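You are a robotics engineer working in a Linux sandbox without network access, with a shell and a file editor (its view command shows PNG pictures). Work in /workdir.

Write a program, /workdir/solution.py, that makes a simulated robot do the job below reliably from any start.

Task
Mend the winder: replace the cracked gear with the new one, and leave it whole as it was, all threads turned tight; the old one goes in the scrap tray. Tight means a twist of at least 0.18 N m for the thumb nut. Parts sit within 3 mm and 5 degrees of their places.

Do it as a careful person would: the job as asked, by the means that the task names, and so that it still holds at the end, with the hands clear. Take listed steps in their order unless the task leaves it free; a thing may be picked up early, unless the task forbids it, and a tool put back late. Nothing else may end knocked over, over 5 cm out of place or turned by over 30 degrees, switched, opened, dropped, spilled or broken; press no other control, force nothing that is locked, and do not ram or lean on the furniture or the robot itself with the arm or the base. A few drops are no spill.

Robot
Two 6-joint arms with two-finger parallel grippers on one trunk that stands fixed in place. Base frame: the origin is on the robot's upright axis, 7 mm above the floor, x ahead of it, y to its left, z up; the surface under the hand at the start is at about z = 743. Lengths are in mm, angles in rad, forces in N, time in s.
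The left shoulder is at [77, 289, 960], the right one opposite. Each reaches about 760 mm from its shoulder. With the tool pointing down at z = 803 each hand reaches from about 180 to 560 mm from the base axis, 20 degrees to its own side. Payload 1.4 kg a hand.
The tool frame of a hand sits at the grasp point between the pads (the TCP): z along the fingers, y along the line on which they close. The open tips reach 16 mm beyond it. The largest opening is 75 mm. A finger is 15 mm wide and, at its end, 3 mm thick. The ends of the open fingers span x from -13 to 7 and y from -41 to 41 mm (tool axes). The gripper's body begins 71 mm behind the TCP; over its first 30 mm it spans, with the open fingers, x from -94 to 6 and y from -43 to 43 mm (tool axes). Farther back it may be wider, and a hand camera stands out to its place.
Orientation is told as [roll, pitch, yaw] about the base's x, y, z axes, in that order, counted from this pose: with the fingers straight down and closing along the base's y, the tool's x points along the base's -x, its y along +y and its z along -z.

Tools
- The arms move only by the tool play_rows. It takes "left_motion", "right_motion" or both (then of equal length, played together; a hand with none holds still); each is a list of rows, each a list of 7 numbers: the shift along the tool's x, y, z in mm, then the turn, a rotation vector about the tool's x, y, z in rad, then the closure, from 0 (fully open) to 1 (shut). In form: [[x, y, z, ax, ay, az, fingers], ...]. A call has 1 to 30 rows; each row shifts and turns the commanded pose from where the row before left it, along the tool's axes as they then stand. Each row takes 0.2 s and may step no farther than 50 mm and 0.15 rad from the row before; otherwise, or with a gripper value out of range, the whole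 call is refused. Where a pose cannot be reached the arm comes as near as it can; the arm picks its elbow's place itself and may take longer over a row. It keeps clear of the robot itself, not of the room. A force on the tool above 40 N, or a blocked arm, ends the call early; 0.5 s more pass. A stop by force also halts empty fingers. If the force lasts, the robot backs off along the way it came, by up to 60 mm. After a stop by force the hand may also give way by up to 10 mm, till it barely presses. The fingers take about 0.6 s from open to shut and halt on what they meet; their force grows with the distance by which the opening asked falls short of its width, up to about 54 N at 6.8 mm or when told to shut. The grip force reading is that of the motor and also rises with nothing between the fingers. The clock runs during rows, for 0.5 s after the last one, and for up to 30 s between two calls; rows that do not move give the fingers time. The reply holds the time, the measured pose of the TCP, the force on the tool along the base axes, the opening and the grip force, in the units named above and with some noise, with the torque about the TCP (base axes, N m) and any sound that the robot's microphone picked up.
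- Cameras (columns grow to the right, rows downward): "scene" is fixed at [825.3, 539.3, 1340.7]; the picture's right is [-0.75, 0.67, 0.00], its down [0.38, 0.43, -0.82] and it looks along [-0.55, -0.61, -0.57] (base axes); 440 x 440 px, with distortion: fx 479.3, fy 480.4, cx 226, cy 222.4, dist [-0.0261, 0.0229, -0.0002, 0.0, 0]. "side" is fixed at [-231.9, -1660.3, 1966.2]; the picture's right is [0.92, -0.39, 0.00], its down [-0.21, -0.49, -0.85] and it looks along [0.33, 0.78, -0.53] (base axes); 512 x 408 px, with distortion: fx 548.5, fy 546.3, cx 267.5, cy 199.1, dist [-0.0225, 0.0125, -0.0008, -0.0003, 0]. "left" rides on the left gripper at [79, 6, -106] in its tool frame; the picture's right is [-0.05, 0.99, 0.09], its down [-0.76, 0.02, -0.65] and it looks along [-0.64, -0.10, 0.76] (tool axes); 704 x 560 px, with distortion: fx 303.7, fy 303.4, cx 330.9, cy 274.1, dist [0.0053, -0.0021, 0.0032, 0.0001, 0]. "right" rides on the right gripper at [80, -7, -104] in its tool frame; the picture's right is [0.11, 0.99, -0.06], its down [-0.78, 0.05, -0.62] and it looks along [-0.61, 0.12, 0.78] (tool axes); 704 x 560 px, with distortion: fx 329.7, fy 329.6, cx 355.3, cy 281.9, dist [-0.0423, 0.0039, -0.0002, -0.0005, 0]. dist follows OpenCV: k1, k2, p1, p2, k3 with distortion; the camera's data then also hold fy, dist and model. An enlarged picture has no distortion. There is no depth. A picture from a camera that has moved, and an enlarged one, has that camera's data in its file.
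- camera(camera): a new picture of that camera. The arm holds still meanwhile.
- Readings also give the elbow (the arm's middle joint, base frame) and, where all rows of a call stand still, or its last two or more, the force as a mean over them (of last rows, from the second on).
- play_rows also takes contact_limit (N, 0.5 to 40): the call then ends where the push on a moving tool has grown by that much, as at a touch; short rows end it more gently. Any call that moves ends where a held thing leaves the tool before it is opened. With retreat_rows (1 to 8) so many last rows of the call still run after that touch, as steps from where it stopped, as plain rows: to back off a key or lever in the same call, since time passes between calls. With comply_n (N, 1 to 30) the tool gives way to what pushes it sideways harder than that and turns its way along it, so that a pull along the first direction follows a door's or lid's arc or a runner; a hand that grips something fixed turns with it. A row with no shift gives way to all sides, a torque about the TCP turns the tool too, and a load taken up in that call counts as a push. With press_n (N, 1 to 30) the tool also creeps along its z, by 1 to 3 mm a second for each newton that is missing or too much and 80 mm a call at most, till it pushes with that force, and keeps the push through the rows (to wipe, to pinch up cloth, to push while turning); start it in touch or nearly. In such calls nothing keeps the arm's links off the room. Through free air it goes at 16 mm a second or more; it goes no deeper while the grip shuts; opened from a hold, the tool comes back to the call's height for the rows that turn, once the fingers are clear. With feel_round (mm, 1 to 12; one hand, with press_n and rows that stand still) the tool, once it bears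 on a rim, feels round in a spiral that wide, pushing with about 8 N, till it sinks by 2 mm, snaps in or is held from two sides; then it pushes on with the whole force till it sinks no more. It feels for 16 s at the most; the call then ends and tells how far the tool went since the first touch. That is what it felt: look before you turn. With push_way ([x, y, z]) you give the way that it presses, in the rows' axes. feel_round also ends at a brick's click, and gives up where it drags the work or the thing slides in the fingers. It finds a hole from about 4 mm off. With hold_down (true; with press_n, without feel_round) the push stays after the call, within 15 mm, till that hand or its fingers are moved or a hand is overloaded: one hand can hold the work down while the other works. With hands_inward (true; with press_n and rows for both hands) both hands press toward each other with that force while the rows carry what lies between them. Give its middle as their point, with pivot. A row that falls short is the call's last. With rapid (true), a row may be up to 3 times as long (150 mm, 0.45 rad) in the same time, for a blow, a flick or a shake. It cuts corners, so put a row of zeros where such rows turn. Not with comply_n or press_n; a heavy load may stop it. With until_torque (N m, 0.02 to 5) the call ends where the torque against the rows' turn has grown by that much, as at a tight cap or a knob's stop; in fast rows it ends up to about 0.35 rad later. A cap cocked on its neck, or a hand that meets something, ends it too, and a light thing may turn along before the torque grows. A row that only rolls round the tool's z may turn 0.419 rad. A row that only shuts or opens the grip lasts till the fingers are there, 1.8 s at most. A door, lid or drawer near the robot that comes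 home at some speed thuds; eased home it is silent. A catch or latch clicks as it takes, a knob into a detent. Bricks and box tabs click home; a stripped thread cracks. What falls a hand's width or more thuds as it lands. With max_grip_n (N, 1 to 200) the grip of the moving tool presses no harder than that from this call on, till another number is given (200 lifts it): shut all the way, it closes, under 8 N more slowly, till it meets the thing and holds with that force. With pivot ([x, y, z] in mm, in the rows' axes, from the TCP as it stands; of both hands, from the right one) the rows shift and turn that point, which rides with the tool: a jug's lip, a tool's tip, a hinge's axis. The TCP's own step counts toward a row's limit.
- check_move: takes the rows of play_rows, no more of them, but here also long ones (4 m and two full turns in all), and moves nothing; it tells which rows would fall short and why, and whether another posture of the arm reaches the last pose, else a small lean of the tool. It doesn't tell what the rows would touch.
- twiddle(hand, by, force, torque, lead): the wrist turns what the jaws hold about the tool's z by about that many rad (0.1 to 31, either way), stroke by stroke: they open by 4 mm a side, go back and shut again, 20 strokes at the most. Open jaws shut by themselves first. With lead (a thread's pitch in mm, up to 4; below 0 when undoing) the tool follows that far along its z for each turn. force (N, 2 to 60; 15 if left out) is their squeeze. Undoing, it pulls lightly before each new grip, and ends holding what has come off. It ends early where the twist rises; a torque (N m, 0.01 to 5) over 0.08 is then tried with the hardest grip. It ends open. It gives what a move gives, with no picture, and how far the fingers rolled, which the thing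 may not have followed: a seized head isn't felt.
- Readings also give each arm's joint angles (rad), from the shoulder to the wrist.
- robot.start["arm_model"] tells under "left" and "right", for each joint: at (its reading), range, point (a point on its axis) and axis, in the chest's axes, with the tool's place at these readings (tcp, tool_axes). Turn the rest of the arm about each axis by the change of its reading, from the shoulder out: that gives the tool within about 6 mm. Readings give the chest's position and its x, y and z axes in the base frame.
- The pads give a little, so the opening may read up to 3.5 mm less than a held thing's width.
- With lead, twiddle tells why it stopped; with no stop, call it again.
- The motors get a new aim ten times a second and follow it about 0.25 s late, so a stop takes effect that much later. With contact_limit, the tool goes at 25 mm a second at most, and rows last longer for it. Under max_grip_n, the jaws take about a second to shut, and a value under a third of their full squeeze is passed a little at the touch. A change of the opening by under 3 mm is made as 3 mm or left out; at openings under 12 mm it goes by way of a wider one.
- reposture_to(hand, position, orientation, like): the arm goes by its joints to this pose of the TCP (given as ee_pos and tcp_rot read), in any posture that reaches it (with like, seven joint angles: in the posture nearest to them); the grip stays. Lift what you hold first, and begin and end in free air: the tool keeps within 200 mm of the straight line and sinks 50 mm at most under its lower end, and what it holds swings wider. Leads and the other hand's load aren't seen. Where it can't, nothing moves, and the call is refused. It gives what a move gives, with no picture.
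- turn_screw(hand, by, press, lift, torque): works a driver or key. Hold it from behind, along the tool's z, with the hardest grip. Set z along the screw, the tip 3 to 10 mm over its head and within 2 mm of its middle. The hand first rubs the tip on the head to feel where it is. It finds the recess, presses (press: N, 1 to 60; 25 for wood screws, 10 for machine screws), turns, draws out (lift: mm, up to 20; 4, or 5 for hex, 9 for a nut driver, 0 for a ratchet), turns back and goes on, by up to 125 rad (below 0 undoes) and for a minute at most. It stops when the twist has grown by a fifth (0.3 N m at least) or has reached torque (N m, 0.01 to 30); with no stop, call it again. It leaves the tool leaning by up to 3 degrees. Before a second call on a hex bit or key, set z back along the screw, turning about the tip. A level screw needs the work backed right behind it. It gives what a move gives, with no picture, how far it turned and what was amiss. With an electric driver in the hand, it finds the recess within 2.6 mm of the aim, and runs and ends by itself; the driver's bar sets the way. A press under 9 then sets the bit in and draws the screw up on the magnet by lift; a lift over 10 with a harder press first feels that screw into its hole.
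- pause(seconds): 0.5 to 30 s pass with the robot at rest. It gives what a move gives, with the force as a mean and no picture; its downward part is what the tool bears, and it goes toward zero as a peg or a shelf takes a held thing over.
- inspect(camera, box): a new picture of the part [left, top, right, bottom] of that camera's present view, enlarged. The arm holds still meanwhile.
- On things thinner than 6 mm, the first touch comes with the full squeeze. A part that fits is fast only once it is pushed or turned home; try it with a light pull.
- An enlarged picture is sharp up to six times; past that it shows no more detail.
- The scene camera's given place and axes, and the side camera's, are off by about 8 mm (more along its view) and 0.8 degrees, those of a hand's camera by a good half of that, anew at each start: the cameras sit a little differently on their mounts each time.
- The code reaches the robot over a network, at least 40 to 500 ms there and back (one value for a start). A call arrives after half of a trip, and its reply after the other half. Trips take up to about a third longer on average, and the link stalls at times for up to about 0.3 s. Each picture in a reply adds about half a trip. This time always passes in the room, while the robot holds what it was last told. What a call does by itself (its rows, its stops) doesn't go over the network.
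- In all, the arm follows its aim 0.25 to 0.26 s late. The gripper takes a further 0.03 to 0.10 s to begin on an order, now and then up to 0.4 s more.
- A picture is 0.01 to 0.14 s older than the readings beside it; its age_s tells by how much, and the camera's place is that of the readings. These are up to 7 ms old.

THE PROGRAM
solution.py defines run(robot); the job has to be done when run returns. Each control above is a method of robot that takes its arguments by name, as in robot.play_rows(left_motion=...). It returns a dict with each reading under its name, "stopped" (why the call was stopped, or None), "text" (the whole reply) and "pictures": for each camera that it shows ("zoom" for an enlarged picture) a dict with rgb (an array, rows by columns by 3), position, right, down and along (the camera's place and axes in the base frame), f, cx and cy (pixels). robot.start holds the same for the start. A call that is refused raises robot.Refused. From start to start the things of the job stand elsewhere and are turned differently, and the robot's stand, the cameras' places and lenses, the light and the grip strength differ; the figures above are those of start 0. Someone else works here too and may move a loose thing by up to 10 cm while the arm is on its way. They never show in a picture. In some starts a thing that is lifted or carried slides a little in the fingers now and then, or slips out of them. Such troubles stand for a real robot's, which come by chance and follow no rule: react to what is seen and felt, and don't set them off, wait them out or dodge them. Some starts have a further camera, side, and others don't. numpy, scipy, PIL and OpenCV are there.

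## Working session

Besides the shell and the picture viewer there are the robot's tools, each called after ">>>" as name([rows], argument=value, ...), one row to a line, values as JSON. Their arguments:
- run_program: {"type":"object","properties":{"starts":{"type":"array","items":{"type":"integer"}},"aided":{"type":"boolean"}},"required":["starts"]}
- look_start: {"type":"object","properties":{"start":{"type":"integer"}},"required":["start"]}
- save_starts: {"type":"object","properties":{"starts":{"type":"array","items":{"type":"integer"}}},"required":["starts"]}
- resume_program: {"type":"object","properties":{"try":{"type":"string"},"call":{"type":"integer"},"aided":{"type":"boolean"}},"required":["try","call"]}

Start 0 reads:
t: 0.0
left_ee_pos: [313.9, 110.3, 989.6]
left_tcp_rot: [-0.019, -0.004, -0.016]
left_ft_force: [-0.5, 0.4, -0.4]
left_ft_torque: [0.01, -0.01, 0.03]
left_width: 74.9
left_finger_force: 0.0
left_joint angles: [0.564, 0.302, 0.0, 1.438, 1.389, 1.557, 0.546]
left_elbow: [143.0, 247.1, 1212.1]
right_ee_pos: [297.8, -148.6, 987.7]
right_tcp_rot: [0.008, -0.005, 0.014]
right_ft_force: [0.2, -0.4, -0.4]
right_ft_torque: [-0.01, 0.0, 0.03]
right_width: 74.9
right_finger_force: 0.0
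right_joint angles: [0.492, 0.176, 0.0, 1.602, 1.356, 1.566, 0.478]
right_elbow: [118.2, -268.9, 1220.1]
chest position: [0.1, 0.1, 959.9]
chest axes: [[1.0, 0.0, 0.0], [0.0, 1.0, 0.0], [0.0, 0.0, 1.0]]
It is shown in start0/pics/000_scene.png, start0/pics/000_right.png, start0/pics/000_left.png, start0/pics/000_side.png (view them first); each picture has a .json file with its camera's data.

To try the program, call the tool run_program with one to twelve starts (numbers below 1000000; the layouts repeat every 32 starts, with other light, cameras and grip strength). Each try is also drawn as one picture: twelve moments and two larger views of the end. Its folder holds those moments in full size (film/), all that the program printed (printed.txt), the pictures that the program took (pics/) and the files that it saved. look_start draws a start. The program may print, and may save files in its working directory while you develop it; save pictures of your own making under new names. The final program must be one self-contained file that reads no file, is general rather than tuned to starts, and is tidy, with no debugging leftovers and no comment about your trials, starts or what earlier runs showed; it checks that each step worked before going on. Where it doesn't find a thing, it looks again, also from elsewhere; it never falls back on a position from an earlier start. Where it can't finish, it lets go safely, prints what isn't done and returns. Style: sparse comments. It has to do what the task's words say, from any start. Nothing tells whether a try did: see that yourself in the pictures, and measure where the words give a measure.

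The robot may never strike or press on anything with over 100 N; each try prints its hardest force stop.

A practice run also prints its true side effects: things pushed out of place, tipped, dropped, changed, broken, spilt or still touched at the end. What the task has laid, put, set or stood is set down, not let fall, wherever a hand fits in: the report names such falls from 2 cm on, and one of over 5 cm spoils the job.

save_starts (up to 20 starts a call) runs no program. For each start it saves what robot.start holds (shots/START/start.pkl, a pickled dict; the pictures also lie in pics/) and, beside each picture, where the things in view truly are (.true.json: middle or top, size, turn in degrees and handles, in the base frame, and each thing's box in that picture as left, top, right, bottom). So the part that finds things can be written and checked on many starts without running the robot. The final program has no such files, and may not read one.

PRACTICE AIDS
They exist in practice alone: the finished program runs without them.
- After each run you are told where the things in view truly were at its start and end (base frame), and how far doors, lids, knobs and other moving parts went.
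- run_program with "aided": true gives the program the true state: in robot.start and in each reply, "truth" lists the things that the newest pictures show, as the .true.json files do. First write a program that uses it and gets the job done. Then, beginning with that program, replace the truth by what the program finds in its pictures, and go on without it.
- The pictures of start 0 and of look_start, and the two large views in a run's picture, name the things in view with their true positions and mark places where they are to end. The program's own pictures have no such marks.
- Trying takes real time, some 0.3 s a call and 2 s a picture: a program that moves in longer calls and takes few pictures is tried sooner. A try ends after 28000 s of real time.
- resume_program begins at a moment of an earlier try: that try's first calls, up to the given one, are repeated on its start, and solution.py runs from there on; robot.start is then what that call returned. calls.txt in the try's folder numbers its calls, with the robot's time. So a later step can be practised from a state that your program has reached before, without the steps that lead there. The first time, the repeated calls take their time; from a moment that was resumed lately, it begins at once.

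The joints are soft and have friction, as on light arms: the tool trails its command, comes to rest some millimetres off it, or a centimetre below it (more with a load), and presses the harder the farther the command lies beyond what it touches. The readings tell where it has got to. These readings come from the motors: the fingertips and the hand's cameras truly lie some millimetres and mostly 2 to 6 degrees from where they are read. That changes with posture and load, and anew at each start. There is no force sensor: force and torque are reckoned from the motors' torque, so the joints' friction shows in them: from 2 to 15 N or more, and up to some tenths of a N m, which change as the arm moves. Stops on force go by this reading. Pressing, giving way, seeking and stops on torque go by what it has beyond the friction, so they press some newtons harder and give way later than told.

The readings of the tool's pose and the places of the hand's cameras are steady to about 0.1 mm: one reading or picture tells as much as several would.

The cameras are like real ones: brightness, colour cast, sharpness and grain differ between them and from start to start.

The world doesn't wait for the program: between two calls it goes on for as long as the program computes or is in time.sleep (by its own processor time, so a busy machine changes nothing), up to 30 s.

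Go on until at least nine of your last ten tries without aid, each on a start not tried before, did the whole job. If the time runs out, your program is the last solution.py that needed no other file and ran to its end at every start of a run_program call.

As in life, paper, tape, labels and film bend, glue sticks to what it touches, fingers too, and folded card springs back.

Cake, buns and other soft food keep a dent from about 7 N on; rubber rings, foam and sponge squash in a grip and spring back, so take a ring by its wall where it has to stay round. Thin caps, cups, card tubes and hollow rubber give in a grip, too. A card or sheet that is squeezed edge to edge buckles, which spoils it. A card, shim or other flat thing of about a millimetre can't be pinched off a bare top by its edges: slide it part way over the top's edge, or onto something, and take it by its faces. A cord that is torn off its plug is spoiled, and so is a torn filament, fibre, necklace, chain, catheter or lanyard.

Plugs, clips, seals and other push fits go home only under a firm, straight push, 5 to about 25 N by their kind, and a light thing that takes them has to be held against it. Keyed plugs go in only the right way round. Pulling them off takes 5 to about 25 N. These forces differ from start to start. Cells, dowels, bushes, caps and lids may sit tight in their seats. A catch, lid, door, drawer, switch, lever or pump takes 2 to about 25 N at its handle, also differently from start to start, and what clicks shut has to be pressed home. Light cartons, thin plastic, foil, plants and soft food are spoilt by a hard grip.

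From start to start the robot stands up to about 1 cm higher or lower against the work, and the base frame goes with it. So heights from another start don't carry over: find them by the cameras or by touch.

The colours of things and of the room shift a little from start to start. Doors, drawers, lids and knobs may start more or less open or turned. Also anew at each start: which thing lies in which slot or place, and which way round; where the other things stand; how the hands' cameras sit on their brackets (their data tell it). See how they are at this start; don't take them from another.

```bash
cd /workdir; ls -laR . | head -50; for f in start0/pics/*.json; do echo $f; cat $f; echo; done; nproc; free -g; python3 -c "import cv2, scipy, numpy; print(cv2.__version__, scipy.__version__, numpy.__version__)"; pip list 2>/dev/null
```

```text
.:
total 16
drwxr-xr-x  4 agent agent 4096 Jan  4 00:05 .
drwxr-xr-x 22 root  root  4096 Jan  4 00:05 ..
drwxr-xr-x  2 agent agent 4096 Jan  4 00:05 pics
drwxr-xr-x  3 agent agent 4096 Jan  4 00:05 start0

./pics:
total 8
drwxr-xr-x 2 agent agent 4096 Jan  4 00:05 .
drwxr-xr-x 4 agent agent 4096 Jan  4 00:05 ..

./start0:
total 12
drwxr-xr-x 3 agent agent 4096 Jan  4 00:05 .
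drwxr-xr-x 4 agent agent 4096 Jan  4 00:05 ..
drwxr-xr-x 2 agent agent 4096 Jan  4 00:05 pics

./start0/pics:
total 1636
drwxr-xr-x 2 agent agent   4096 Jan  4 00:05 .
drwxr-xr-x 3 agent agent   4096 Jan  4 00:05 ..
-rw-r--r-- 1 agent agent    273 Jan  1  1970 000_left.json
-rw-r--r-- 1 agent agent 535171 Jan  1  1970 000_left.png
-rw-r--r-- 1 agent agent    277 Jan  1  1970 000_right.json
-rw-r--r-- 1 agent agent 499317 Jan  1  1970 000_right.png
-rw-r--r-- 1 agent agent    272 Jan  1  1970 000_scene.json
-rw-r--r-- 1 agent agent 270710 Jan  1  1970 000_scene.png
-rw-r--r-- 1 agent agent    278 Jan  1  1970 000_side.json
-rw-r--r-- 1 agent agent 339536 Jan  1  1970 000_side.png
start0/pics/000_left.json
{"position": [233.7, 119.1, 1094.3], "right": [0.0669, 0.9922, -0.1059], "down": [0.7606, 0.018, 0.6489], "along": [0.6457, -0.1239, -0.7534], "f": 303.7, "cx": 330.9, "cy": 274.1, "fy": 303.4, "dist": [0.0053, -0.0021, 0.0032, 0.0001, 0], "model": "radial", "age_s": 0.03}
start0/pics/000_right.json
{"position": [217.5, -156.5, 1090.7], "right": [-0.1264, 0.9897, 0.0673], "down": [0.7775, 0.0567, 0.6263], "along": [0.6161, 0.1315, -0.7767], "f": 329.7, "cx": 355.3, "cy": 281.9, "fy": 329.6, "dist": [-0.0423, 0.0039, -0.0002, -0.0005, 0], "model": "radial", "age_s": 0.021}
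start0/pics/000_scene.json
{"position": [825.3, 539.3, 1340.7], "right": [-0.7467, 0.6651, 0.0], "down": [0.3808, 0.4275, -0.8199], "along": [-0.5454, -0.6123, -0.5725], "f": 479.3, "cx": 226.0, "cy": 222.4, "fy": 480.4, "dist": [-0.0261, 0.0229, -0.0002, 0.0, 0], "model": "radial", "age_s": 0.018}
start0/pics/000_side.json
{"position": [-231.9, -1660.3, 1966.2], "right": [0.9216, -0.3881, 0.0], "down": [-0.2051, -0.4871, -0.8489], "along": [0.3295, 0.7824, -0.5285], "f": 548.5, "cx": 267.5, "cy": 199.1, "fy": 546.3, "dist": [-0.0225, 0.0125, -0.0008, -0.0003, 0], "model": "radial", "age_s": 0.02}
2
               total        used        free      shared  buff/cache   available
Mem:               3           0           3           0           0           3
Swap:              0           0           0
4.12.0 1.16.1 2.3.5
```

View /workdir/start0/pics/000_scene.png

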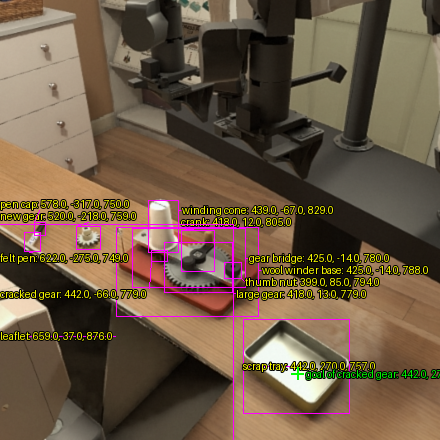

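View /workdir/start0/pics/000_right.png

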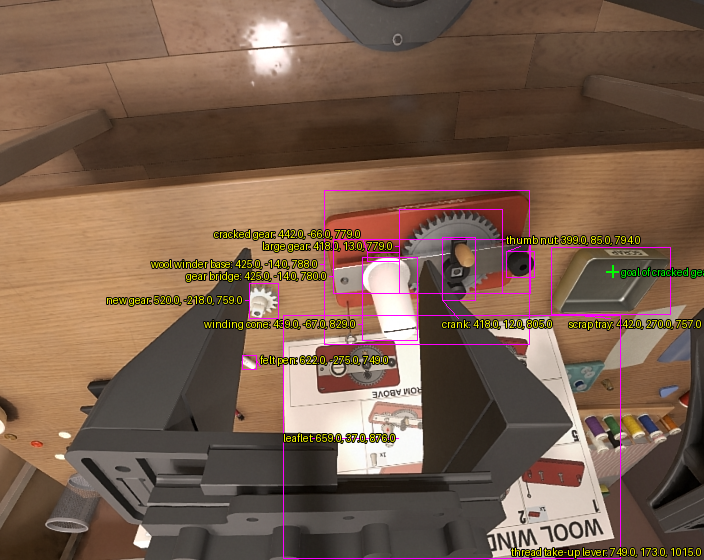

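View /workdir/start0/pics/000_left.png

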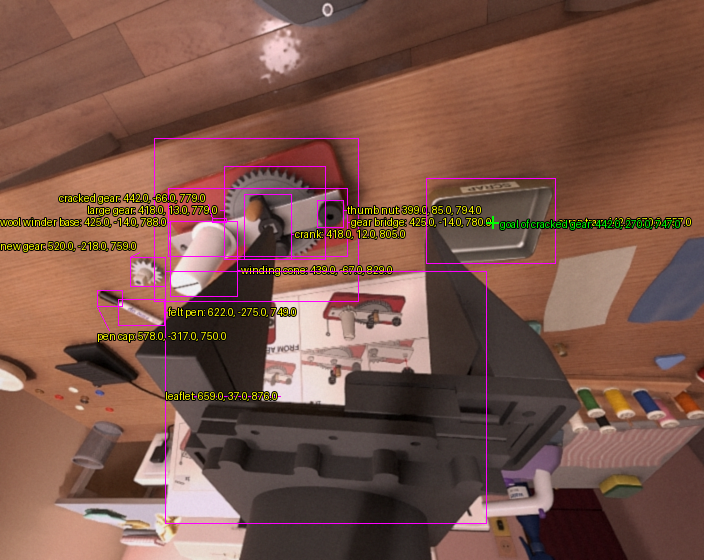

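View /workdir/start0/pics/000_side.png

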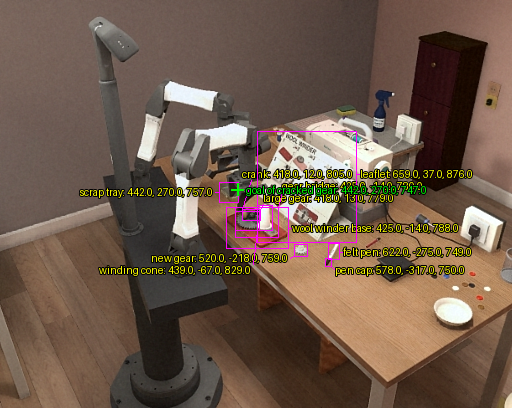

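>>> save_starts(starts=[0,1,2,3,4,5,6,7,8,9,10,11,12,13,14,15])

```text
shots/0: start.pkl, pics/000_scene.true.json, pics/000_right.true.json, pics/000_left.true.json, pics/000_side.true.json
shots/1: start.pkl, pics/000_scene.true.json, pics/000_right.true.json, pics/000_left.true.json, pics/000_side.true.json
shots/2: start.pkl, pics/000_scene.true.json, pics/000_right.true.json, pics/000_left.true.json, pics/000_side.true.json
shots/3: start.pkl, pics/000_scene.true.json, pics/000_right.true.json, pics/000_left.true.json, pics/000_side.true.json
shots/4: start.pkl, pics/000_scene.true.json, pics/000_right.true.json, pics/000_left.true.json, pics/000_side.true.json
shots/5: start.pkl, pics/000_scene.true.json, pics/000_right.true.json, pics/000_left.true.json, pics/000_side.true.json
shots/6: start.pkl, pics/000_scene.true.json, pics/000_right.true.json, pics/000_left.true.json, pics/000_side.true.json
shots/7: start.pkl, pics/000_scene.true.json, pics/000_right.true.json, pics/000_left.true.json, pics/000_side.true.json
shots/8: start.pkl, pics/000_scene.true.json, pics/000_right.true.json, pics/000_left.true.json, pics/000_side.true.json
shots/9: start.pkl, pics/000_scene.true.json, pics/000_right.true.json, pics/000_left.true.json, pics/000_side.true.json
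shots/10: start.pkl, pics/000_scene.true.json, pics/000_right.true.json, pics/000_left.true.json, pics/000_side.true.json
shots/11: start.pkl, pics/000_scene.true.json, pics/000_right.true.json, pics/000_left.true.json, pics/000_side.true.json
shots/12: start.pkl, pics/000_scene.true.json, pics/000_right.true.json, pics/000_left.true.json, pics/000_side.true.json
shots/13: start.pkl, pics/000_scene.true.json, pics/000_right.true.json, pics/000_left.true.json, pics/000_side.true.json
shots/14: start.pkl, pics/000_scene.true.json, pics/000_right.true.json, pics/000_left.true.json, pics/000_side.true.json
shots/15: start.pkl, pics/000_scene.true.json, pics/000_right.true.json, pics/000_left.true.json, pics/000_side.true.json
```

```bash
cd /workdir; ls -R . | head -40
```

```text
.:
pics
shots
start0

./pics:

./shots:
0
1
10
11
12
13
14
15
2
3
4
5
6
7
8
9

./shots/0:
pics
start.pkl

./shots/0/pics:
000_left.json
000_left.png
000_left.true.json
000_right.json
000_right.png
000_right.true.json
000_scene.json
000_scene.png
000_scene.true.json
000_side.json
```

```bash
cd /workdir; cat shots/0/pics/000_right.true.json; echo; python3 -c "
import pickle
d=pickle.load(open('shots/0/start.pkl','rb'))
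for k,v in d.items():
    if k=='pictures':
        for c,p in v.items(): print(c,{a:(b.shape if a=='rgb' else b) for a,b in p.items()})
    else: print(k,repr(v))
"
```

```text
{"time_s": 0.0, "things": [{"name": "wool winder base", "centre": [425.0, -14.0, 788.0], "size": [240.0, 136.0, 91.0], "yaw": -75.0, "tilt": 0, "foot_top_z": [743.0, 834.0], "box": [324, 190, 529, 344]}, {"name": "large gear", "centre": [418.0, 13.0, 779.0], "size": [125.0, 125.0, 33.0], "yaw": -75.0, "tilt": 0, "foot_top_z": [763.0, 796.0], "box": [399, 209, 502, 293]}, {"name": "new gear", "centre": [520.0, -218.0, 759.0], "size": [47.0, 47.0, 33.0], "yaw": -104.0, "tilt": 0, "foot_top_z": [743.0, 776.0], "box": [249, 283, 278, 318]}, {"name": "gear bridge", "centre": [425.0, -14.0, 780.0], "size": [232.0, 38.0, 8.0], "yaw": -75.0, "tilt": 0, "foot_top_z": [776.0, 784.0], "box": [333, 239, 530, 293]}, {"name": "crank", "centre": [418.0, 12.0, 805.0], "size": [30.0, 84.0, 40.0], "yaw": -75.0, "tilt": 0, "foot_top_z": [785.0, 825.0], "box": [442, 237, 475, 300]}, {"name": "winding cone", "centre": [439.0, -67.0, 829.0], "size": [56.0, 56.0, 88.0], "yaw": -75.0, "tilt": 0, "foot_top_z": [785.0, 873.0], "box": [362, 257, 417, 340]}, {"name": "thumb nut", "centre": [399.0, 85.0, 794.0], "size": [28.0, 28.0, 20.0], "yaw": -75.0, "tilt": 0, "foot_top_z": [784.0, 804.0], "box": [506, 251, 534, 277]}, {"name": "cracked gear", "centre": [442.0, -66.0, 779.0], "size": [47.0, 41.0, 33.0], "yaw": -75.0, "tilt": 0, "foot_top_z": [763.0, 796.0], "box": [367, 252, 399, 261]}, {"name": "scrap tray", "top": [442.0, 270.0, 747.0], "size": [124.0, 94.0], "yaw": -85.0}, {"name": "scrap tray", "centre": [442.0, 270.0, 757.0], "size": [130.0, 100.0, 28.0], "yaw": -85.0, "tilt": 0, "foot_top_z": [743.0, 771.0], "box":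 [551, 247, 670, 314]}, {"name": "leaflet", "centre": [659.0, 37.0, 876.0], "size": [420.0, 193.0, 265.0], "yaw": -79.0, "tilt": 0, "foot_top_z": [743.0, 1008.0], "box": [283, 315, 620, 558]}, {"name": "pen cap", "centre": [578.0, -317.0, 750.0], "size": [13.0, 14.0, 34.0], "yaw": -46.0, "tilt": 90, "foot_top_z": [742.0, 758.0]}, {"name": "felt pen", "centre": [622.0, -275.0, 749.0], "size": [11.0, 11.0, 122.0], "yaw": -46.0, "tilt": 90, "foot_top_z": [742.0, 756.0], "box": [242, 355, 256, 369]}, {"name": "thread take-up lever", "centre": [749.0, 173.0, 1015.0], "moves": "slides", "axis": [0.0, 0.0, -1.0], "now": 0.0, "shut_open": [0.0, 34.0], "box": [531, 562, 537, 569]}]}
stopped None
text 't: 0.0\nleft_ee_pos: [313.9, 110.3, 989.6]\nleft_tcp_rot: [-0.019, -0.004, -0.016]\nleft_ft_force: [-0.5, 0.4, -0.4]\nleft_ft_torque: [0.01, -0.01, 0.03]\nleft_width: 74.9\nleft_finger_force: 0.0\nleft_joint angles: [0.564, 0.302, 0.0, 1.438, 1.389, 1.557, 0.546]\nleft_elbow: [143.0, 247.1, 1212.1]\nright_ee_pos: [297.8, -148.6, 987.7]\nright_tcp_rot: [0.008, -0.005, 0.014]\nright_ft_force: [0.2, -0.4, -0.4]\nright_ft_torque: [-0.01, 0.0, 0.03]\nright_width: 74.9\nright_finger_force: 0.0\nright_joint angles: [0.492, 0.176, 0.0, 1.602, 1.356, 1.566, 0.478]\nright_elbow: [118.2, -268.9, 1220.1]\nchest position: [0.1, 0.1, 959.9]\nchest axes: [[1.0, 0.0, 0.0], [0.0, 1.0, 0.0], [0.0, 0.0, 1.0]]'
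t 0.0
left_ee_pos [313.9, 110.3, 989.6]
left_tcp_rot [-0.019, -0.004, -0.016]
left_ft_force [-0.5, 0.4, -0.4]
left_ft_torque [0.01, -0.01, 0.03]
left_width 74.9
left_finger_force 0.0
left_joint angles [0.564, 0.302, 0.0, 1.438, 1.389, 1.557, 0.546]
left_elbow [143.0, 247.1, 1212.1]
right_ee_pos [297.8, -148.6, 987.7]
right_tcp_rot [0.008, -0.005, 0.014]
right_ft_force [0.2, -0.4, -0.4]
right_ft_torque [-0.01, 0.0, 0.03]
right_width 74.9
right_finger_force 0.0
right_joint angles [0.492, 0.176, 0.0, 1.602, 1.356, 1.566, 0.478]
right_elbow [118.2, -268.9, 1220.1]
chest position [0.1, 0.1, 959.9]
chest axes [[1.0, 0.0, 0.0], [0.0, 1.0, 0.0], [0.0, 0.0, 1.0]]
scene {'position': array([ 825.3,  539.3, 1340.7]), 'right': array([-0.7467,  0.6651,  0.    ]), 'down': array([ 0.3808,  0.4275, -0.8199]), 'along': array([-0.5454, -0.6123, -0.5725]), 'f': 479.3, 'cx': 226.0, 'cy': 222.4, 'fy': 480.4, 'dist': array([-0.0261,  0.0229, -0.0002,  0.    ,  0.    ]), 'model': 'radial', 'age_s': 0.018, 'rgb': (440, 440, 3)}
right {'position': array([ 217.5, -156.5, 1090.7]), 'right': array([-0.1264,  0.9897,  0.0673]), 'down': array([0.7775, 0.0567, 0.6263]), 'along': array([ 0.6161,  0.1315, -0.7767]), 'f': 329.7, 'cx': 355.3, 'cy': 281.9, 'fy': 329.6, 'dist': array([-0.0423,  0.0039, -0.0002, -0.0005,  0.    ]), 'model': 'radial', 'age_s': 0.021, 'rgb': (560, 704, 3)}
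left {'position': array([ 233.7,  119.1, 1094.3]), 'right': array([ 0.0669,  0.9922, -0.1059]), 'down': array([0.7606, 0.018 , 0.6489]), 'along': array([ 0.6457, -0.1239, -0.7534]), 'f': 303.7, 'cx': 330.9, 'cy': 274.1, 'fy': 303.4, 'dist': array([ 0.0053, -0.0021,  0.0032,  0.0001,  0.    ]), 'model': 'radial', 'age_s': 0.03, 'rgb': (560, 704, 3)}
side {'position': array([ -231.9, -1660.3,  1966.2]), 'right': array([ 0.9216, -0.3881,  0.    ]), 'down': array([-0.2051, -0.4871, -0.8489]), 'along': array([ 0.3295,  0.7824, -0.5285]), 'f': 548.5, 'cx': 267.5, 'cy': 199.1, 'fy': 546.3, 'dist': array([-0.0225,  0.0125, -0.0008, -0.0003,  0.    ]), 'model': 'radial', 'age_s': 0.02, 'rgb': (408, 512, 3)}
arm_model {'left': {'at': [0.56304, 0.30247, 0.00017, 1.43728, 1.38858, 1.55666, 0.54699], 'range': [[-2.58309, 3.01942], [-1.53589, 2.05949], [0.0, 0.0], [0.03491, 3.05433], [-1.53589, 1.53589], [0.03491, 3.10669], [-2.05949, 2.05949]], 'point': [[60.0, 300.0, -40.9], [76.9, 289.3, 0.0], [76.9, 289.3, 0.0], [143.4, 247.3, 252.0], [356.2, 113.0, 269.9], [390.4, 91.5, 196.5], [357.2, 111.9, 160.7]], 'axis': [[0.0, 0.0, -1.0], [0.5337, 0.8457, 0.0], [0.0, 0.0, 0.0], [0.5337, 0.8457, 0.0], [0.5337, 0.8457, 0.0], [0.8456, -0.5337, 0.0132], [-0.0037, 0.019, 0.9998]], 'slides': [False, False, False, False, False, False, False], 'tcp': [313.6, 110.1, 29.5], 'tool_axes': [[-0.9999, 0.0161, -0.004], [0.0162, 0.9997, -0.0189], [0.0037, -0.019, -0.9998]]}, 'right': {'at': [0.49148, 0.17593, 0.0, 1.60169, 1.35595, 1.56504, 0.47805], 'range': [[-2.58309, 3.01942], [-1.53589, 2.05949], [0.0, 0.0], [0.03491, 3.05433], [-1.53589, 1.53589], [0.03491, 3.10669], [-2.05949, 2.05949]], 'point': [[60.0, -300.0, -40.9], [77.6, -290.5, 0.0], [77.6, -290.5, 0.0], [118.4, -268.7, 259.9], [340.6, -149.7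, 268.3], [376.0, -130.8, 194.7], [341.3, -149.2, 159.0]], 'axis': [[0.0, 0.0, 1.0], [-0.472, 0.8816, 0.0], [0.0, 0.0, 0.0], [-0.472, 0.8816, 0.0], [-0.472, 0.8816, 0.0], [-0.8816, -0.472, -0.0081], [0.0044, 0.0089, -1.0]], 'slides': [False, False, False, False, False, False, False], 'tcp': [297.9, -148.6, 27.9], 'tool_axes': [[-0.9999, -0.0136, -0.0045], [-0.0136, 0.9999, 0.0088], [0.0044, 0.0089, -1.0]]}}
```

```bash
cd /workdir; python3 -c "
import json,glob
for s in range(16):
    T={}
    for f in glob.glob(f'shots/{s}/pics/*.true.json'):
        j=json.load(open(f))
        L=j if isinstance(j,list) else j.get('things',j)
        for t in L: T[t['name']]=t
    print(s)
    for n,t in T.items(): print('   ',{k:v for k,v in t.items() if k!='box'})
" | head -120
```

```text
0
    {'name': 'wool winder base', 'centre': [425.0, -14.0, 788.0], 'size': [240.0, 136.0, 91.0], 'yaw': -75.0, 'tilt': 0, 'foot_top_z': [743.0, 834.0]}
    {'name': 'large gear', 'centre': [418.0, 13.0, 779.0], 'size': [125.0, 125.0, 33.0], 'yaw': -75.0, 'tilt': 0, 'foot_top_z': [763.0, 796.0]}
    {'name': 'new gear', 'centre': [520.0, -218.0, 759.0], 'size': [47.0, 47.0, 33.0], 'yaw': -104.0, 'tilt': 0, 'foot_top_z': [743.0, 776.0]}
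    {'name': 'gear bridge', 'centre': [425.0, -14.0, 780.0], 'size': [232.0, 38.0, 8.0], 'yaw': -75.0, 'tilt': 0, 'foot_top_z': [776.0, 784.0]}
    {'name': 'crank', 'centre': [418.0, 12.0, 805.0], 'size': [30.0, 84.0, 40.0], 'yaw': -75.0, 'tilt': 0, 'foot_top_z': [785.0, 825.0]}
    {'name': 'winding cone', 'centre': [439.0, -67.0, 829.0], 'size': [56.0, 56.0, 88.0], 'yaw': -75.0, 'tilt': 0, 'foot_top_z': [785.0, 873.0]}
    {'name': 'thumb nut', 'centre': [399.0, 85.0, 794.0], 'size': [28.0, 28.0, 20.0], 'yaw': -75.0, 'tilt': 0, 'foot_top_z': [784.0, 804.0]}
    {'name': 'cracked gear', 'centre': [442.0, -66.0, 779.0], 'size': [47.0, 41.0, 33.0], 'yaw': -75.0, 'tilt': 0, 'foot_top_z': [763.0, 796.0]}
    {'name': 'scrap tray', 'centre': [442.0, 270.0, 757.0], 'size': [130.0, 100.0, 28.0], 'yaw': -85.0, 'tilt': 0, 'foot_top_z': [743.0, 771.0]}
    {'name': 'leaflet', 'centre': [659.0, 37.0, 876.0], 'size': [420.0, 193.0, 265.0], 'yaw': -79.0, 'tilt': 0, 'foot_top_z': [743.0, 1008.0]}
    {'name': 'pen cap', 'centre': [578.0, -317.0, 750.0], 'size': [13.0, 14.0, 34.0], 'yaw': -46.0, 'tilt': 90, 'foot_top_z': [742.0, 758.0]}
    {'name': 'felt pen', 'centre': [622.0, -275.0, 749.0], 'size': [11.0, 11.0, 122.0], 'yaw': -46.0, 'tilt': 90, 'foot_top_z': [742.0, 756.0]}
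    {'name': 'thread take-up lever', 'centre': [749.0, 173.0, 1015.0], 'moves': 'slides', 'axis': [0.0, 0.0, -1.0], 'now': 0.0, 'shut_open': [0.0, 34.0]}
1
    {'name': 'wool winder base', 'centre': [452.0, -223.0, 792.0], 'size': [240.0, 136.0, 91.0], 'yaw': -68.0, 'tilt': 0, 'foot_top_z': [747.0, 838.0]}
    {'name': 'large gear', 'centre': [442.0, -198.0, 783.0], 'size': [125.0, 125.0, 33.0], 'yaw': -68.0, 'tilt': 0, 'foot_top_z': [767.0, 800.0]}
    {'name': 'new gear', 'centre': [547.0, -363.0, 763.0], 'size': [47.0, 47.0, 33.0], 'yaw': -84.0, 'tilt': 0, 'foot_top_z': [747.0, 780.0]}
    {'name': 'gear bridge', 'centre': [452.0, -223.0, 784.0], 'size': [232.0, 38.0, 8.0], 'yaw': -68.0, 'tilt': 0, 'foot_top_z': [780.0, 788.0]}
    {'name': 'crank', 'centre': [441.0, -198.0, 809.0], 'size': [30.0, 84.0, 40.0], 'yaw': -68.0, 'tilt': 0, 'foot_top_z': [789.0, 829.0]}
    {'name': 'winding cone', 'centre': [473.0, -274.0, 833.0], 'size': [56.0, 56.0, 88.0], 'yaw': -68.0, 'tilt': 0, 'foot_top_z': [789.0, 877.0]}
    {'name': 'thumb nut', 'centre': [413.0, -129.0, 798.0], 'size': [28.0, 28.0, 20.0], 'yaw': -68.0, 'tilt': 0, 'foot_top_z': [788.0, 808.0]}
    {'name': 'cracked gear', 'centre': [476.0, -273.0, 783.0], 'size': [47.0, 41.0, 33.0], 'yaw': -68.0, 'tilt': 0, 'foot_top_z': [767.0, 800.0]}
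    {'name': 'scrap tray', 'centre': [306.0, 84.0, 761.0], 'size': [130.0, 100.0, 28.0], 'yaw': -57.0, 'tilt': 0, 'foot_top_z': [747.0, 775.0]}
    {'name': 'leaflet', 'centre': [612.0, -77.0, 879.0], 'size': [420.0, 193.0, 265.0], 'yaw': -55.0, 'tilt': 0, 'foot_top_z': [747.0, 1012.0]}
    {'name': 'thread take-up lever', 'centre': [641.0, 83.0, 1019.0], 'moves': 'slides', 'axis': [0.0, 0.0, -1.0], 'now': 0.0, 'shut_open': [0.0, 34.0]}
    {'name': 'fabric swatch', 'centre': [372.0, 271.0, 747.0], 'corners': [[462.0, 283.0, 747.0], [408.0, 352.0, 747.0], [279.0, 259.0, 747.0], [333.0, 190.0, 747.0]], 'top_z': 748.0, 'own_corners': [[279.0, 259.0, 747.0], [333.0, 190.0, 747.0], [462.0, 283.0, 747.0], [408.0, 352.0, 747.0]], 'lies_open': 1.0}
    {'name': 'bobbin', 'centre': [529.0, 166.0, 757.0], 'size': [20.0, 20.0, 12.0], 'yaw': -55.0, 'tilt': 0, 'foot_top_z': [751.0, 762.0]}
    {'name': 'empty bobbin', 'centre': [474.0, 245.0, 757.0], 'size': [20.0, 20.0, 12.0], 'yaw': -55.0, 'tilt': 0, 'foot_top_z': [751.0, 762.0]}
2
    {'name': 'wool winder base', 'centre': [426.0, -4.0, 799.0], 'size': [240.0, 136.0, 91.0], 'yaw': -84.0, 'tilt': 0, 'foot_top_z': [753.0, 844.0]}
    {'name': 'large gear', 'centre': [423.0, 23.0, 790.0], 'size': [125.0, 125.0, 33.0], 'yaw': -84.0, 'tilt': 0, 'foot_top_z': [773.0, 806.0]}
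    {'name': 'new gear', 'centre': [471.0, -212.0, 770.0], 'size': [47.0, 47.0, 33.0], 'yaw': -74.0, 'tilt': 0, 'foot_top_z': [753.0, 786.0]}
    {'name': 'gear bridge', 'centre': [426.0, -4.0, 790.0], 'size': [232.0, 38.0, 8.0], 'yaw': -84.0, 'tilt': 0, 'foot_top_z': [786.0, 794.0]}
    {'name': 'crank', 'centre': [423.0, 23.0, 815.0], 'size': [30.0, 84.0, 40.0], 'yaw': -84.0, 'tilt': 0, 'foot_top_z': [795.0, 835.0]}
    {'name': 'winding cone', 'centre': [432.0, -59.0, 839.0], 'size': [56.0, 56.0, 88.0], 'yaw': -84.0, 'tilt': 0, 'foot_top_z': [795.0, 883.0]}
    {'name': 'thumb nut', 'centre': [416.0, 97.0, 804.0], 'size': [28.0, 28.0, 20.0], 'yaw': -84.0, 'tilt': 0, 'foot_top_z': [794.0, 814.0]}
    {'name': 'cracked gear', 'centre': [435.0, -58.0, 790.0], 'size': [47.0, 41.0, 33.0], 'yaw': -84.0, 'tilt': 0, 'foot_top_z': [773.0, 806.0]}
    {'name': 'scrap tray', 'centre': [466.0, 280.0, 767.0], 'size': [130.0, 100.0, 28.0], 'yaw': -90.0, 'tilt': 0, 'foot_top_z': [753.0, 781.0]}
    {'name': 'leaflet', 'centre': [655.0, -35.0, 886.0], 'size': [420.0, 193.0, 265.0], 'yaw': -90.0, 'tilt': 0, 'foot_top_z': [753.0, 1019.0]}
    {'name': 'felt pen', 'centre': [595.0, -378.0, 759.0], 'size': [11.0, 11.0, 122.0], 'yaw': 7.0, 'tilt': 90, 'foot_top_z': [752.0, 766.0]}
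3
    {'name': 'wool winder base', 'centre': [509.0, -54.0, 804.0], 'size': [240.0, 136.0, 91.0], 'yaw': -72.0, 'tilt': 0, 'foot_top_z': [759.0, 850.0]}
    {'name': 'large gear', 'centre': [501.0, -28.0, 795.0], 'size': [125.0, 125.0, 33.0], 'yaw': -72.0, 'tilt': 0, 'foot_top_z': [779.0, 812.0]}
    {'name': 'new gear', 'centre': [613.0, -299.0, 775.0], 'size': [47.0, 47.0, 33.0], 'yaw': -94.0, 'tilt': 0, 'foot_top_z': [759.0, 792.0]}
    {'name': 'gear bridge', 'centre': [509.0, -54.0, 796.0], 'size': [232.0, 38.0, 8.0], 'yaw': -72.0, 'tilt': 0, 'foot_top_z': [792.0, 800.0]}
    {'name': 'crank', 'centre': [501.0, -28.0, 821.0], 'size': [30.0, 84.0, 40.0], 'yaw': -72.0, 'tilt': 0, 'foot_top_z': [801.0, 841.0]}
    {'name': 'winding cone', 'centre': [526.0, -106.0, 845.0], 'size': [56.0, 56.0, 88.0], 'yaw': -72.0, 'tilt': 0, 'foot_top_z': [801.0, 889.0]}
    {'name': 'thumb nut', 'centre': [478.0, 43.0, 810.0], 'size': [28.0, 28.0, 20.0], 'yaw': -72.0, 'tilt': 0, 'foot_top_z': [800.0, 820.0]}
    {'name': 'cracked gear', 'centre': [529.0, -105.0, 795.0], 'size': [47.0, 41.0, 33.0], 'yaw': -72.0, 'tilt': 0, 'foot_top_z': [779.0, 812.0]}
    {'name': 'scrap tray', 'centre': [495.0, 217.0, 773.0], 'size': [130.0, 100.0, 28.0], 'yaw': -53.0, 'tilt': 0, 'foot_top_z': [759.0, 787.0]}
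4
    {'name': 'wool winder base', 'centre': [446.0, -27.0, 798.0], 'size': [240.0, 136.0, 91.0], 'yaw': -45.0, 'tilt': 0, 'foot_top_z': [752.0, 843.0]}
    {'name': 'large gear', 'centre': [427.0, -8.0, 789.0], 'size': [125.0, 125.0, 33.0], 'yaw': -45.0, 'tilt': 0, 'foot_top_z': [772.0, 805.0]}
    {'name': 'new gear', 'centre': [687.0, -202.0, 769.0], 'size': [47.0, 47.0, 33.0], 'yaw': -46.0, 'tilt': 0, 'foot_top_z': [752.0, 785.0]}
    {'name': 'gear bridge', 'centre': [446.0, -27.0, 789.0], 'size': [232.0, 38.0, 8.0], 'yaw': -45.0, 'tilt': 0, 'foot_top_z': [785.0, 793.0]}
    {'name': 'crank', 'centre': [426.0, -8.0, 814.0], 'size': [30.0, 84.0, 40.0], 'yaw': -45.0, 'tilt': 0, 'foot_top_z': [794.0, 834.0]}
    {'name': 'winding cone', 'centre': [484.0, -66.0, 838.0], 'size': [56.0, 56.0, 88.0], 'yaw': -45.0, 'tilt': 0, 'foot_top_z': [794.0, 882.0]}
    {'name': 'thumb nut', 'centre': [374.0, 45.0, 803.0], 'size': [28.0, 28.0, 20.0], 'yaw': -45.0, 'tilt': 0, 'foot_top_z': [793.0, 813.0]}
    {'name': 'cracked gear', 'centre': [487.0, -64.0, 789.0], 'size': [47.0, 41.0, 33.0], 'yaw': -45.0, 'tilt': 0, 'foot_top_z': [772.0, 805.0]}
    {'name': 'scrap tray', 'centre': [316.0, 164.0, 766.0], 'size': [130.0, 100.0, 28.0], 'yaw': -41.0, 'tilt': 0, 'foot_top_z': [752.0, 780.0]}
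    {'name': 'fabric swatch', 'centre': [352.0, 380.0, 753.0], 'corners': [[439.0, 408.0, 753.0], [373.0, 467.0, 752.0], [262.0, 353.0, 752.0], [328.0, 294.0, 752.0]], 'top_z': 753.0, 'own_corners': [[262.0, 353.0, 752.0], [328.0, 294.0, 752.0], [439.0, 408.0, 753.0], [373.0, 467.0, 752.0]], 'lies_open': 1.0}
    {'name': 'leaflet', 'centre': [647.0, 78.0, 885.0], 'size': [420.0, 193.0, 265.0], 'yaw': -46.0, 'tilt': 0, 'foot_top_z': [752.0, 1017.0]}
    {'name': 'empty bobbin', 'centre': [457.0, 372.0, 762.0], 'size': [20.0, 20.0, 12.0], 'yaw': -46.0, 'tilt': 0, 'foot_top_z': [756.0, 768.0]}
    {'name': 'bobbin', 'centre': [524.0, 303.0, 762.0], 'size': [20.0, 20.0, 12.0], 'yaw': -46.0, 'tilt': 0, 'foot_top_z': [756.0, 768.0]}
    {'name': 'bobbin tray', 'centre': [506.0, 352.0, 758.0], 'size': [150.0, 90.0, 12.0], 'yaw': -46.0, 'tilt': 0, 'foot_top_z': [752.0, 764.0]}
5
    {'name': 'wool winder base', 'centre': [505.0, -28.0, 794.0], 'size': [240.0, 136.0, 91.0], 'yaw': -104.0, 'tilt': 0, 'foot_top_z': [749.0, 840.0]}
    {'name': 'large gear', 'centre': [511.0, -2.0, 785.0], 'size': [125.0, 125.0, 33.0], 'yaw': -104.0, 'tilt': 0, 'foot_top_z': [769.0, 802.0]}
    {'name': 'new gear', 'centre': [516.0, -274.0, 765.0], 'size': [47.0, 47.0, 33.0], 'yaw': -73.0, 'tilt': 0, 'foot_top_z': [749.0, 782.0]}
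    {'name': 'gear bridge', 'centre': [505.0, -28.0, 786.0], 'size': [232.0, 38.0, 8.0], 'yaw': -104.0, 'tilt': 0, 'foot_top_z': [782.0, 790.0]}
    {'name': 'crank', 'centre': [511.0, -2.0, 811.0], 'size': [30.0, 84.0, 40.0], 'yaw': -104.0, 'tilt': 0, 'foot_top_z': [791.0, 831.0]}
    {'name': 'winding cone', 'centre': [491.0, -81.0, 835.0], 'size': [56.0, 56.0, 88.0], 'yaw': -104.0, 'tilt': 0, 'foot_top_z': [791.0, 879.0]}
    {'name': 'thumb nut', 'centre': [530.0, 71.0, 800.0], 'size': [28.0, 28.0, 20.0], 'yaw': -104.0, 'tilt': 0, 'foot_top_z': [790.0, 810.0]}
    {'name': 'cracked gear', 'centre': [494.0, -82.0, 785.0], 'size': [47.0, 41.0, 33.0], 'yaw': -104.0, 'tilt': 0, 'foot_top_z': [769.0, 802.0]}
    {'name': 'scrap tray', 'centre': [527.0, 307.0, 763.0], 'size': [130.0, 100.0, 28.0], 'yaw': -75.0, 'tilt': 0, 'foot_top_z': [749.0, 777.0]}
    {'name': 'leaflet', 'centre': [718.0, -55.0, 882.0], 'size': [420.0, 193.0, 265.0], 'yaw': -94.0, 'tilt': 0, 'foot_top_z': [749.0, 1014.0]}
6
    {'name': 'wool winder base', 'centre': [471.0, 57.0, 792.0], 'size': [240.0, 136.0, 91.0], 'yaw': -42.0, 'tilt': 0, 'foot_top_z': [747.0, 838.0]}
    {'name': 'large gear', 'centre': [451.0, 75.0, 783.0], 'size': [125.0, 125.0, 33.0], 'yaw': -42.0, 'tilt': 0, 'foot_top_z': [767.0, 800.0]}
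    {'name': 'new gear', 'centre': [610.0, -103.0, 763.0], 'size': [47.0, 47.0, 33.0], 'yaw': -35.0, 'tilt': 0, 'foot_top_z': [747.0, 780.0]}
    {'name': 'gear bridge', 'centre': [471.0, 57.0, 784.0], 'size': [232.0, 38.0, 8.0], 'yaw': -42.0, 'tilt': 0, 'foot_top_z': [780.0, 788.0]}
    {'name': 'crank', 'centre': [451.0, 75.0, 809.0], 'size': [30.0, 84.0, 40.0], 'yaw': -42.0, 'tilt': 0, 'foot_top_z': [789.0, 829.0]}
    {'name': 'winding cone', 'centre': [512.0, 21.0, 833.0], 'size': [56.0, 56.0, 88.0], 'yaw': -42.0, 'tilt': 0, 'foot_top_z': [789.0, 877.0]}
    {'name': 'thumb nut', 'centre': [395.0, 125.0, 798.0], 'size': [28.0, 28.0, 20.0], 'yaw': -42.0, 'tilt': 0, 'foot_top_z': [788.0, 808.0]}
    {'name': 'cracked gear', 'centre': [514.0, 23.0, 783.0], 'size': [47.0, 41.0, 33.0], 'yaw': -42.0, 'tilt': 0, 'foot_top_z': [767.0, 800.0]}
    {'name': 'scrap tray', 'centre': [320.0, 217.0, 761.0], 'size': [130.0, 100.0, 28.0], 'yaw': -34.0, 'tilt': 0, 'foot_top_z': [747.0, 775.0]}
    {'name': 'fabric swatch', 'centre': [336.0, 451.0, 747.0], 'corners': [[421.0, 484.0, 747.0], [351.0, 539.0, 747.0], [248.0, 418.0, 747.0], [317.0, 363.0, 747.0]], 'top_z': 748.0, 'own_corners': [[248.0, 418.0, 747.0], [317.0, 363.0, 747.0], [421.0, 484.0, 747.0], [351.0, 539.0, 747.0]], 'lies_open': 1.0}
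    {'name': 'leaflet', 'centre': [651.0, 169.0, 879.0], 'size': [420.0, 193.0, 265.0], 'yaw': -42.0, 'tilt': 0, 'foot_top_z': [747.0, 1012.0]}
    {'name': 'thread take-up lever', 'centre': [642.0, 332.0, 1019.0], 'moves': 'slides', 'axis': [0.0, 0.0, -1.0], 'now': 0.0, 'shut_open': [0.0, 34.0]}
    {'name': 'bobbin', 'centre': [513.0, 386.0, 757.0], 'size': [20.0, 20.0, 12.0], 'yaw': -42.0, 'tilt': 0, 'foot_top_z': [751.0, 762.0]}
    {'name': 'empty bobbin', 'centre': [441.0, 450.0, 757.0], 'size': [20.0, 20.0, 12.0], 'yaw': -42.0, 'tilt': 0, 'foot_top_z': [751.0, 762.0]}
7
    {'name': 'wool winder base', 'centre': [440.0, -82.0, 793.0], 'size': [240.0, 136.0, 91.0], 'yaw': -39.0, 'tilt': 0, 'foot_top_z': [747.0, 838.0]}
    {'name': 'large gear', 'centre': [419.0, -66.0, 784.0], 'size': [125.0, 125.0, 33.0], 'yaw': -39.0, 'tilt': 0, 'foot_top_z': [767.0, 800.0]}
    {'name': 'new gear', 'centre': [633.0, -223.0, 764.0], 'size': [47.0, 47.0, 33.0], 'yaw': -94.0, 'tilt': 0, 'foot_top_z': [747.0, 780.0]}
    {'name': 'gear bridge', 'centre': [440.0, -82.0, 784.0], 'size': [232.0, 38.0, 8.0], 'yaw': -39.0, 'tilt': 0, 'foot_top_z': [780.0, 788.0]}
    {'name': 'crank', 'centre': [419.0, -66.0, 809.0], 'size': [30.0, 84.0, 40.0], 'yaw': -39.0, 'tilt': 0, 'foot_top_z': [789.0, 829.0]}
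    {'name': 'winding cone', 'centre': [483.0, -117.0, 833.0], 'size': [56.0, 56.0, 88.0], 'yaw': -39.0, 'tilt': 0, 'foot_top_z': [789.0, 877.0]}
    {'name': 'thumb nut', 'centre': [361.0, -19.0, 798.0], 'size': [28.0, 28.0, 20.0], 'yaw': -39.0, 'tilt': 0, 'foot_top_z': [788.0, 808.0]}
    {'name': 'cracked gear', 'centre': [485.0, -114.0, 784.0], 'size': [47.0, 41.0, 33.0], 'yaw': -39.0, 'tilt': 0, 'foot_top_z': [767.0, 800.0]}
    {'name': 'scrap tray', 'centre': [279.0, 155.0, 761.0], 'size': [130.0, 100.0, 28.0], 'yaw': -40.0, 'tilt': 0, 'foot_top_z': [747.0, 775.0]}
    {'name': 'fabric swatch', 'centre': [375.0, 345.0, 748.0], 'corners': [[464.0, 367.0, 748.0], [403.0, 430.0, 748.0], [283.0, 325.0, 748.0], [345.0, 261.0, 748.0]], 'top_z': 749.0, 'own_corners': [[283.0, 325.0, 748.0], [345.0, 261.0, 748.0], [464.0, 367.0, 748.0], [403.0, 430.0, 748.0]], 'lies_open': 1.0}
    {'name': 'leaflet', 'centre': [648.0, 23.0, 880.0], 'size': [420.0, 193.0, 265.0], 'yaw': -50.0, 'tilt': 0, 'foot_top_z': [747.0, 1013.0]}
    {'name': 'bobbin', 'centre': [541.0, 257.0, 757.0], 'size': [20.0, 20.0, 12.0], 'yaw': -50.0, 'tilt': 0, 'foot_top_z': [751.0, 763.0]}
    {'name': 'empty bobbin', 'centre': [480.0, 330.0, 757.0], 'size': [20.0, 20.0, 12.0], 'yaw': -50.0, 'tilt': 0, 'foot_top_z': [751.0, 763.0]}
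    {'name': 'bobbin tray', 'centre': [527.0, 306.0, 753.0], 'size': [150.0, 90.0, 12.0], 'yaw': -50.0, 'tilt': 0, 'foot_top_z': [747.0, 759.0]}
8
    {'name': 'wool winder base', 'centre': [461.0, 3.0, 797.0], 'size': [240.0, 136.0, 91.0], 'yaw': -99.0, 'tilt': 0, 'foot_top_z': [752.0, 843.0]}
    {'name': 'large gear', 'centre': [465.0, 30.0, 788.0], 'size': [125.0, 125.0, 33.0], 'yaw': -99.0, 'tilt': 0, 'foot_top_z': [772.0, 805.0]}
    {'name': 'new gear', 'centre': [455.0, -267.0, 768.0], 'size': [47.0, 47.0, 33.0], 'yaw': -69.0, 'tilt': 0, 'foot_top_z': [752.0, 785.0]}
    {'name': 'gear bridge', 'centre': [461.0, 3.0, 789.0], 'size': [232.0, 38.0, 8.0], 'yaw': -99.0, 'tilt': 0, 'foot_top_z': [785.0, 793.0]}
    {'name': 'crank', 'centre': [465.0, 30.0, 814.0], 'size': [30.0, 84.0, 40.0], 'yaw': -99.0, 'tilt': 0, 'foot_top_z': [794.0, 834.0]}
    {'name': 'winding cone', 'centre': [453.0, -51.0, 838.0], 'size': [56.0, 56.0, 88.0], 'yaw': -99.0, 'tilt': 0, 'foot_top_z': [794.0, 882.0]}
    {'name': 'thumb nut', 'centre': [476.0, 104.0, 803.0], 'size': [28.0, 28.0, 20.0], 'yaw': -99.0, 'tilt': 0, 'foot_top_z': [793.0, 813.0]}
    {'name': 'cracked gear', 'centre': [456.0, -51.0, 788.0], 'size': [47.0, 41.0, 33.0], 'yaw': -99.0, 'tilt': 0, 'foot_top_z': [772.0, 805.0]}
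    {'name': 'scrap tray', 'centre': [510.0, 274.0, 766.0], 'size': [130.0, 100.0, 28.0], 'yaw': -66.0, 'tilt': 0, 'foot_top_z': [752.0, 780.0]}
    {'name': 'leaflet', 'centre': [687.0, -55.0, 884.0], 'size': [420.0, 193.0, 265.0], 'yaw': -89.0, 'tilt': 0, 'foot_top_z': [752.0, 1017.0]}
    {'name': 'felt pen', 'centre': [607.0, -362.0, 758.0], 'size': [11.0, 11.0, 122.0], 'yaw': -32.0, 'tilt': 90, 'foot_top_z': [751.0, 765.0]}
9Exception ignored on flushing sys.stdout:
BrokenPipeError: [Errno 32] Broken pipe
```

```bash
cd /workdir; cat > solution.py <<'E'
def run(robot):
    for cam, box in [("side",[250,120,370,250]),("scene",[110,190,260,330]),("right",[320,180,540,350]),("right",[235,275,295,330]),("left",[150,130,370,310]),("left",[260,270,440,410]),("scene",[65,215,115,260])]:
        r=robot.inspect(camera=cam, box=box)
        print(r["text"], {k:(v.shape if k=='rgb' else v) for k,v in r["pictures"]["zoom"].items()}, r.keys())
    print([a for a in dir(robot) if not a.startswith('_')])
E
```

```text
(no output)
```

>>> run_program(starts=[0], aided=true)

```text
start 0: the program ran to its end; ended at 2 s after 7 calls; force stops 0; side effects: none; picture: runs/002_start0/film.png
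truly, at the start (base frame, mm): wool winder base middle [425.0, -14.0, 788.0], turned -75.0 degrees; large gear middle [418.0, 13.0, 779.0], turned -75.0 degrees; new gear middle [520.0, -218.0, 759.0], turned -104.0 degrees; gear bridge middle [425.0, -14.0, 780.0], turned -75.0 degrees; crank middle [418.0, 12.0, 805.0], turned -75.0 degrees; winding cone middle [439.0, -67.0, 829.0], turned -75.0 degrees; thumb nut middle [399.0, 85.0, 794.0], turned -75.0 degrees; cracked gear middle [442.0, -66.0, 779.0], turned -75.0 degrees; scrap tray top [442.0, 270.0, 747.0], turned -85.0 degrees; scrap tray middle [442.0, 270.0, 757.0], turned -85.0 degrees; leaflet middle [659.0, 37.0, 876.0], turned -79.0 degrees; pen cap middle [578.0, -317.0, 750.0], turned -46.0 degrees; felt pen middle [622.0, -275.0, 749.0], turned -46.0 degrees; thread take-up lever middle [749.0, 173.0, 1015.0], slid to 0.0 (shut 0.0, open 34.0)
truly, at the end (base frame, mm): wool winder base middle [425.0, -14.0, 788.0], turned -75.0 degrees; large gear middle [418.0, 13.0, 779.0], turned -75.0 degrees; new gear middle [520.0, -218.0, 759.0], turned -104.0 degrees; gear bridge middle [425.0, -14.0, 780.0], turned -75.0 degrees; crank middle [418.0, 12.0, 805.0], turned -75.0 degrees; winding cone middle [439.0, -67.0, 829.0], turned -75.0 degrees; thumb nut middle [399.0, 85.0, 794.0], turned -75.0 degrees; cracked gear middle [442.0, -66.0, 779.0], turned -75.0 degrees; scrap tray top [442.0, 270.0, 747.0], turned -85.0 degrees; scrap tray middle [442.0, 270.0, 757.0], turned -85.0 degrees; leaflet middle [659.0, 37.0, 876.0], turned -79.0 degrees; pen cap middle [578.0, -317.0, 750.0], turned -46.0 degrees; felt pen middle [622.0, -275.0, 749.0], turned -46.0 degrees; thread take-up lever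 middle [749.0, 173.0, 1015.0], slid to 0.0 (shut 0.0, open 34.0)
truly, parts that move: thread take-up lever slides from 0 (shut) to 34 (open) mm: 0 at the start, 0 to 0 on the way, 0 at the end
3 times; it has an f, cx and cy of its own', 'truth', 'pictures'])
2.93 times; it has an f, cx and cy of its own {'position': array([ 825.3,  539.3, 1340.7]), 'right': array([-0.7467,  0.6651,  0.    ]), 'down': array([ 0.3808,  0.4275, -0.8199]), 'along': array([-0.5454, -0.6123, -0.5725]), 'f': 1402.5, 'cx': 340.3, 'cy': 109.7, 'age_s': 0.022, 'rgb': (440, 440, 3)} dict_keys(['stopped', 'text', '2.93 times; it has an f, cx and cy of its own', 'truth', 'pictures'])
3.15 times; it has an f, cx and cy of its own {'position': array([ 217.5, -156.5, 1090.7]), 'right': array([-0.1264,  0.9897,  0.0673]), 'down': array([0.7775, 0.0567, 0.6263]), 'along': array([ 0.6161,  0.1315, -0.7767]), 'f': 1038.4, 'cx': 111.4, 'cy': 335.9, 'age_s': 0.033, 'rgb': (563, 704, 3)} dict_keys(['stopped', 'text', '3.15 times; it has an f, cx and cy of its own', 'truth', 'pictures'])
10.17 times; it has an f, cx and cy of its own {'position': array([ 217.5, -156.5, 1090.7]), 'right': array([-0.1264,  0.9897,  0.0673]), 'down': array([0.7775, 0.0567, 0.6263]), 'along': array([ 0.6161,  0.1315, -0.7767]), 'f': 3353.2, 'cx': 1274.2, 'cy': 70.3, 'age_s': 0.041, 'rgb': (563, 704, 3)} dict_keys(['stopped', 'text', '10.17 times; it has an f, cx and cy of its own', 'truth', 'pictures'])
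3.11 times; it has an f, cx and cy of its own {'position': array([ 233.7,  119.1, 1094.3]), 'right': array([ 0.0669,  0.9922, -0.1059]), 'down': array([0.7606, 0.018 , 0.6489]), 'along': array([ 0.6458, -0.1239, -0.7534]), 'f': 945.8, 'cx': 572.9, 'cy': 451.3, 'age_s': 0.024, 'rgb': (563, 704, 3)} dict_keys(['stopped', 'text', '3.11 times; it has an f, cx and cy of its own', 'truth', 'pictures'])
3.91 times; it has an f, cx and cy of its own {'position': array([ 233.7,  119.1, 1094.3]), 'right': array([ 0.0669,  0.9922, -0.1059]), 'down': array([0.7606, 0.018 , 0.6489]), 'along': array([ 0.6458, -0.1239, -0.7534]), 'f': 1188.5, 'cx': 277.3, 'cy': 25.0, 'age_s': 0.041, 'rgb': (563, 704, 3)} dict_keys(['stopped', 'text', '3.91 times; it has an f, cx and cy of its own', 'truth', 'pictures'])
8.75 times; it has an f, cx and cy of its own {'position': array([ 825.3,  539.3, 1340.7]), 'right': array([-0.7467,  0.6651,  0.    ]), 'down': array([ 0.3808,  0.4275, -0.8199]), 'along': array([-0.5454, -0.6123, -0.5725]), 'f': 4195.8, 'cx': 1413.0, 'cy': 87.5, 'age_s': 0.026, 'rgb': (440, 440, 3)} dict_keys(['stopped', 'text', '8.75 times; it has an f, cx and cy of its own', 'truth', 'pictures'])
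['Refused', 'start']
```

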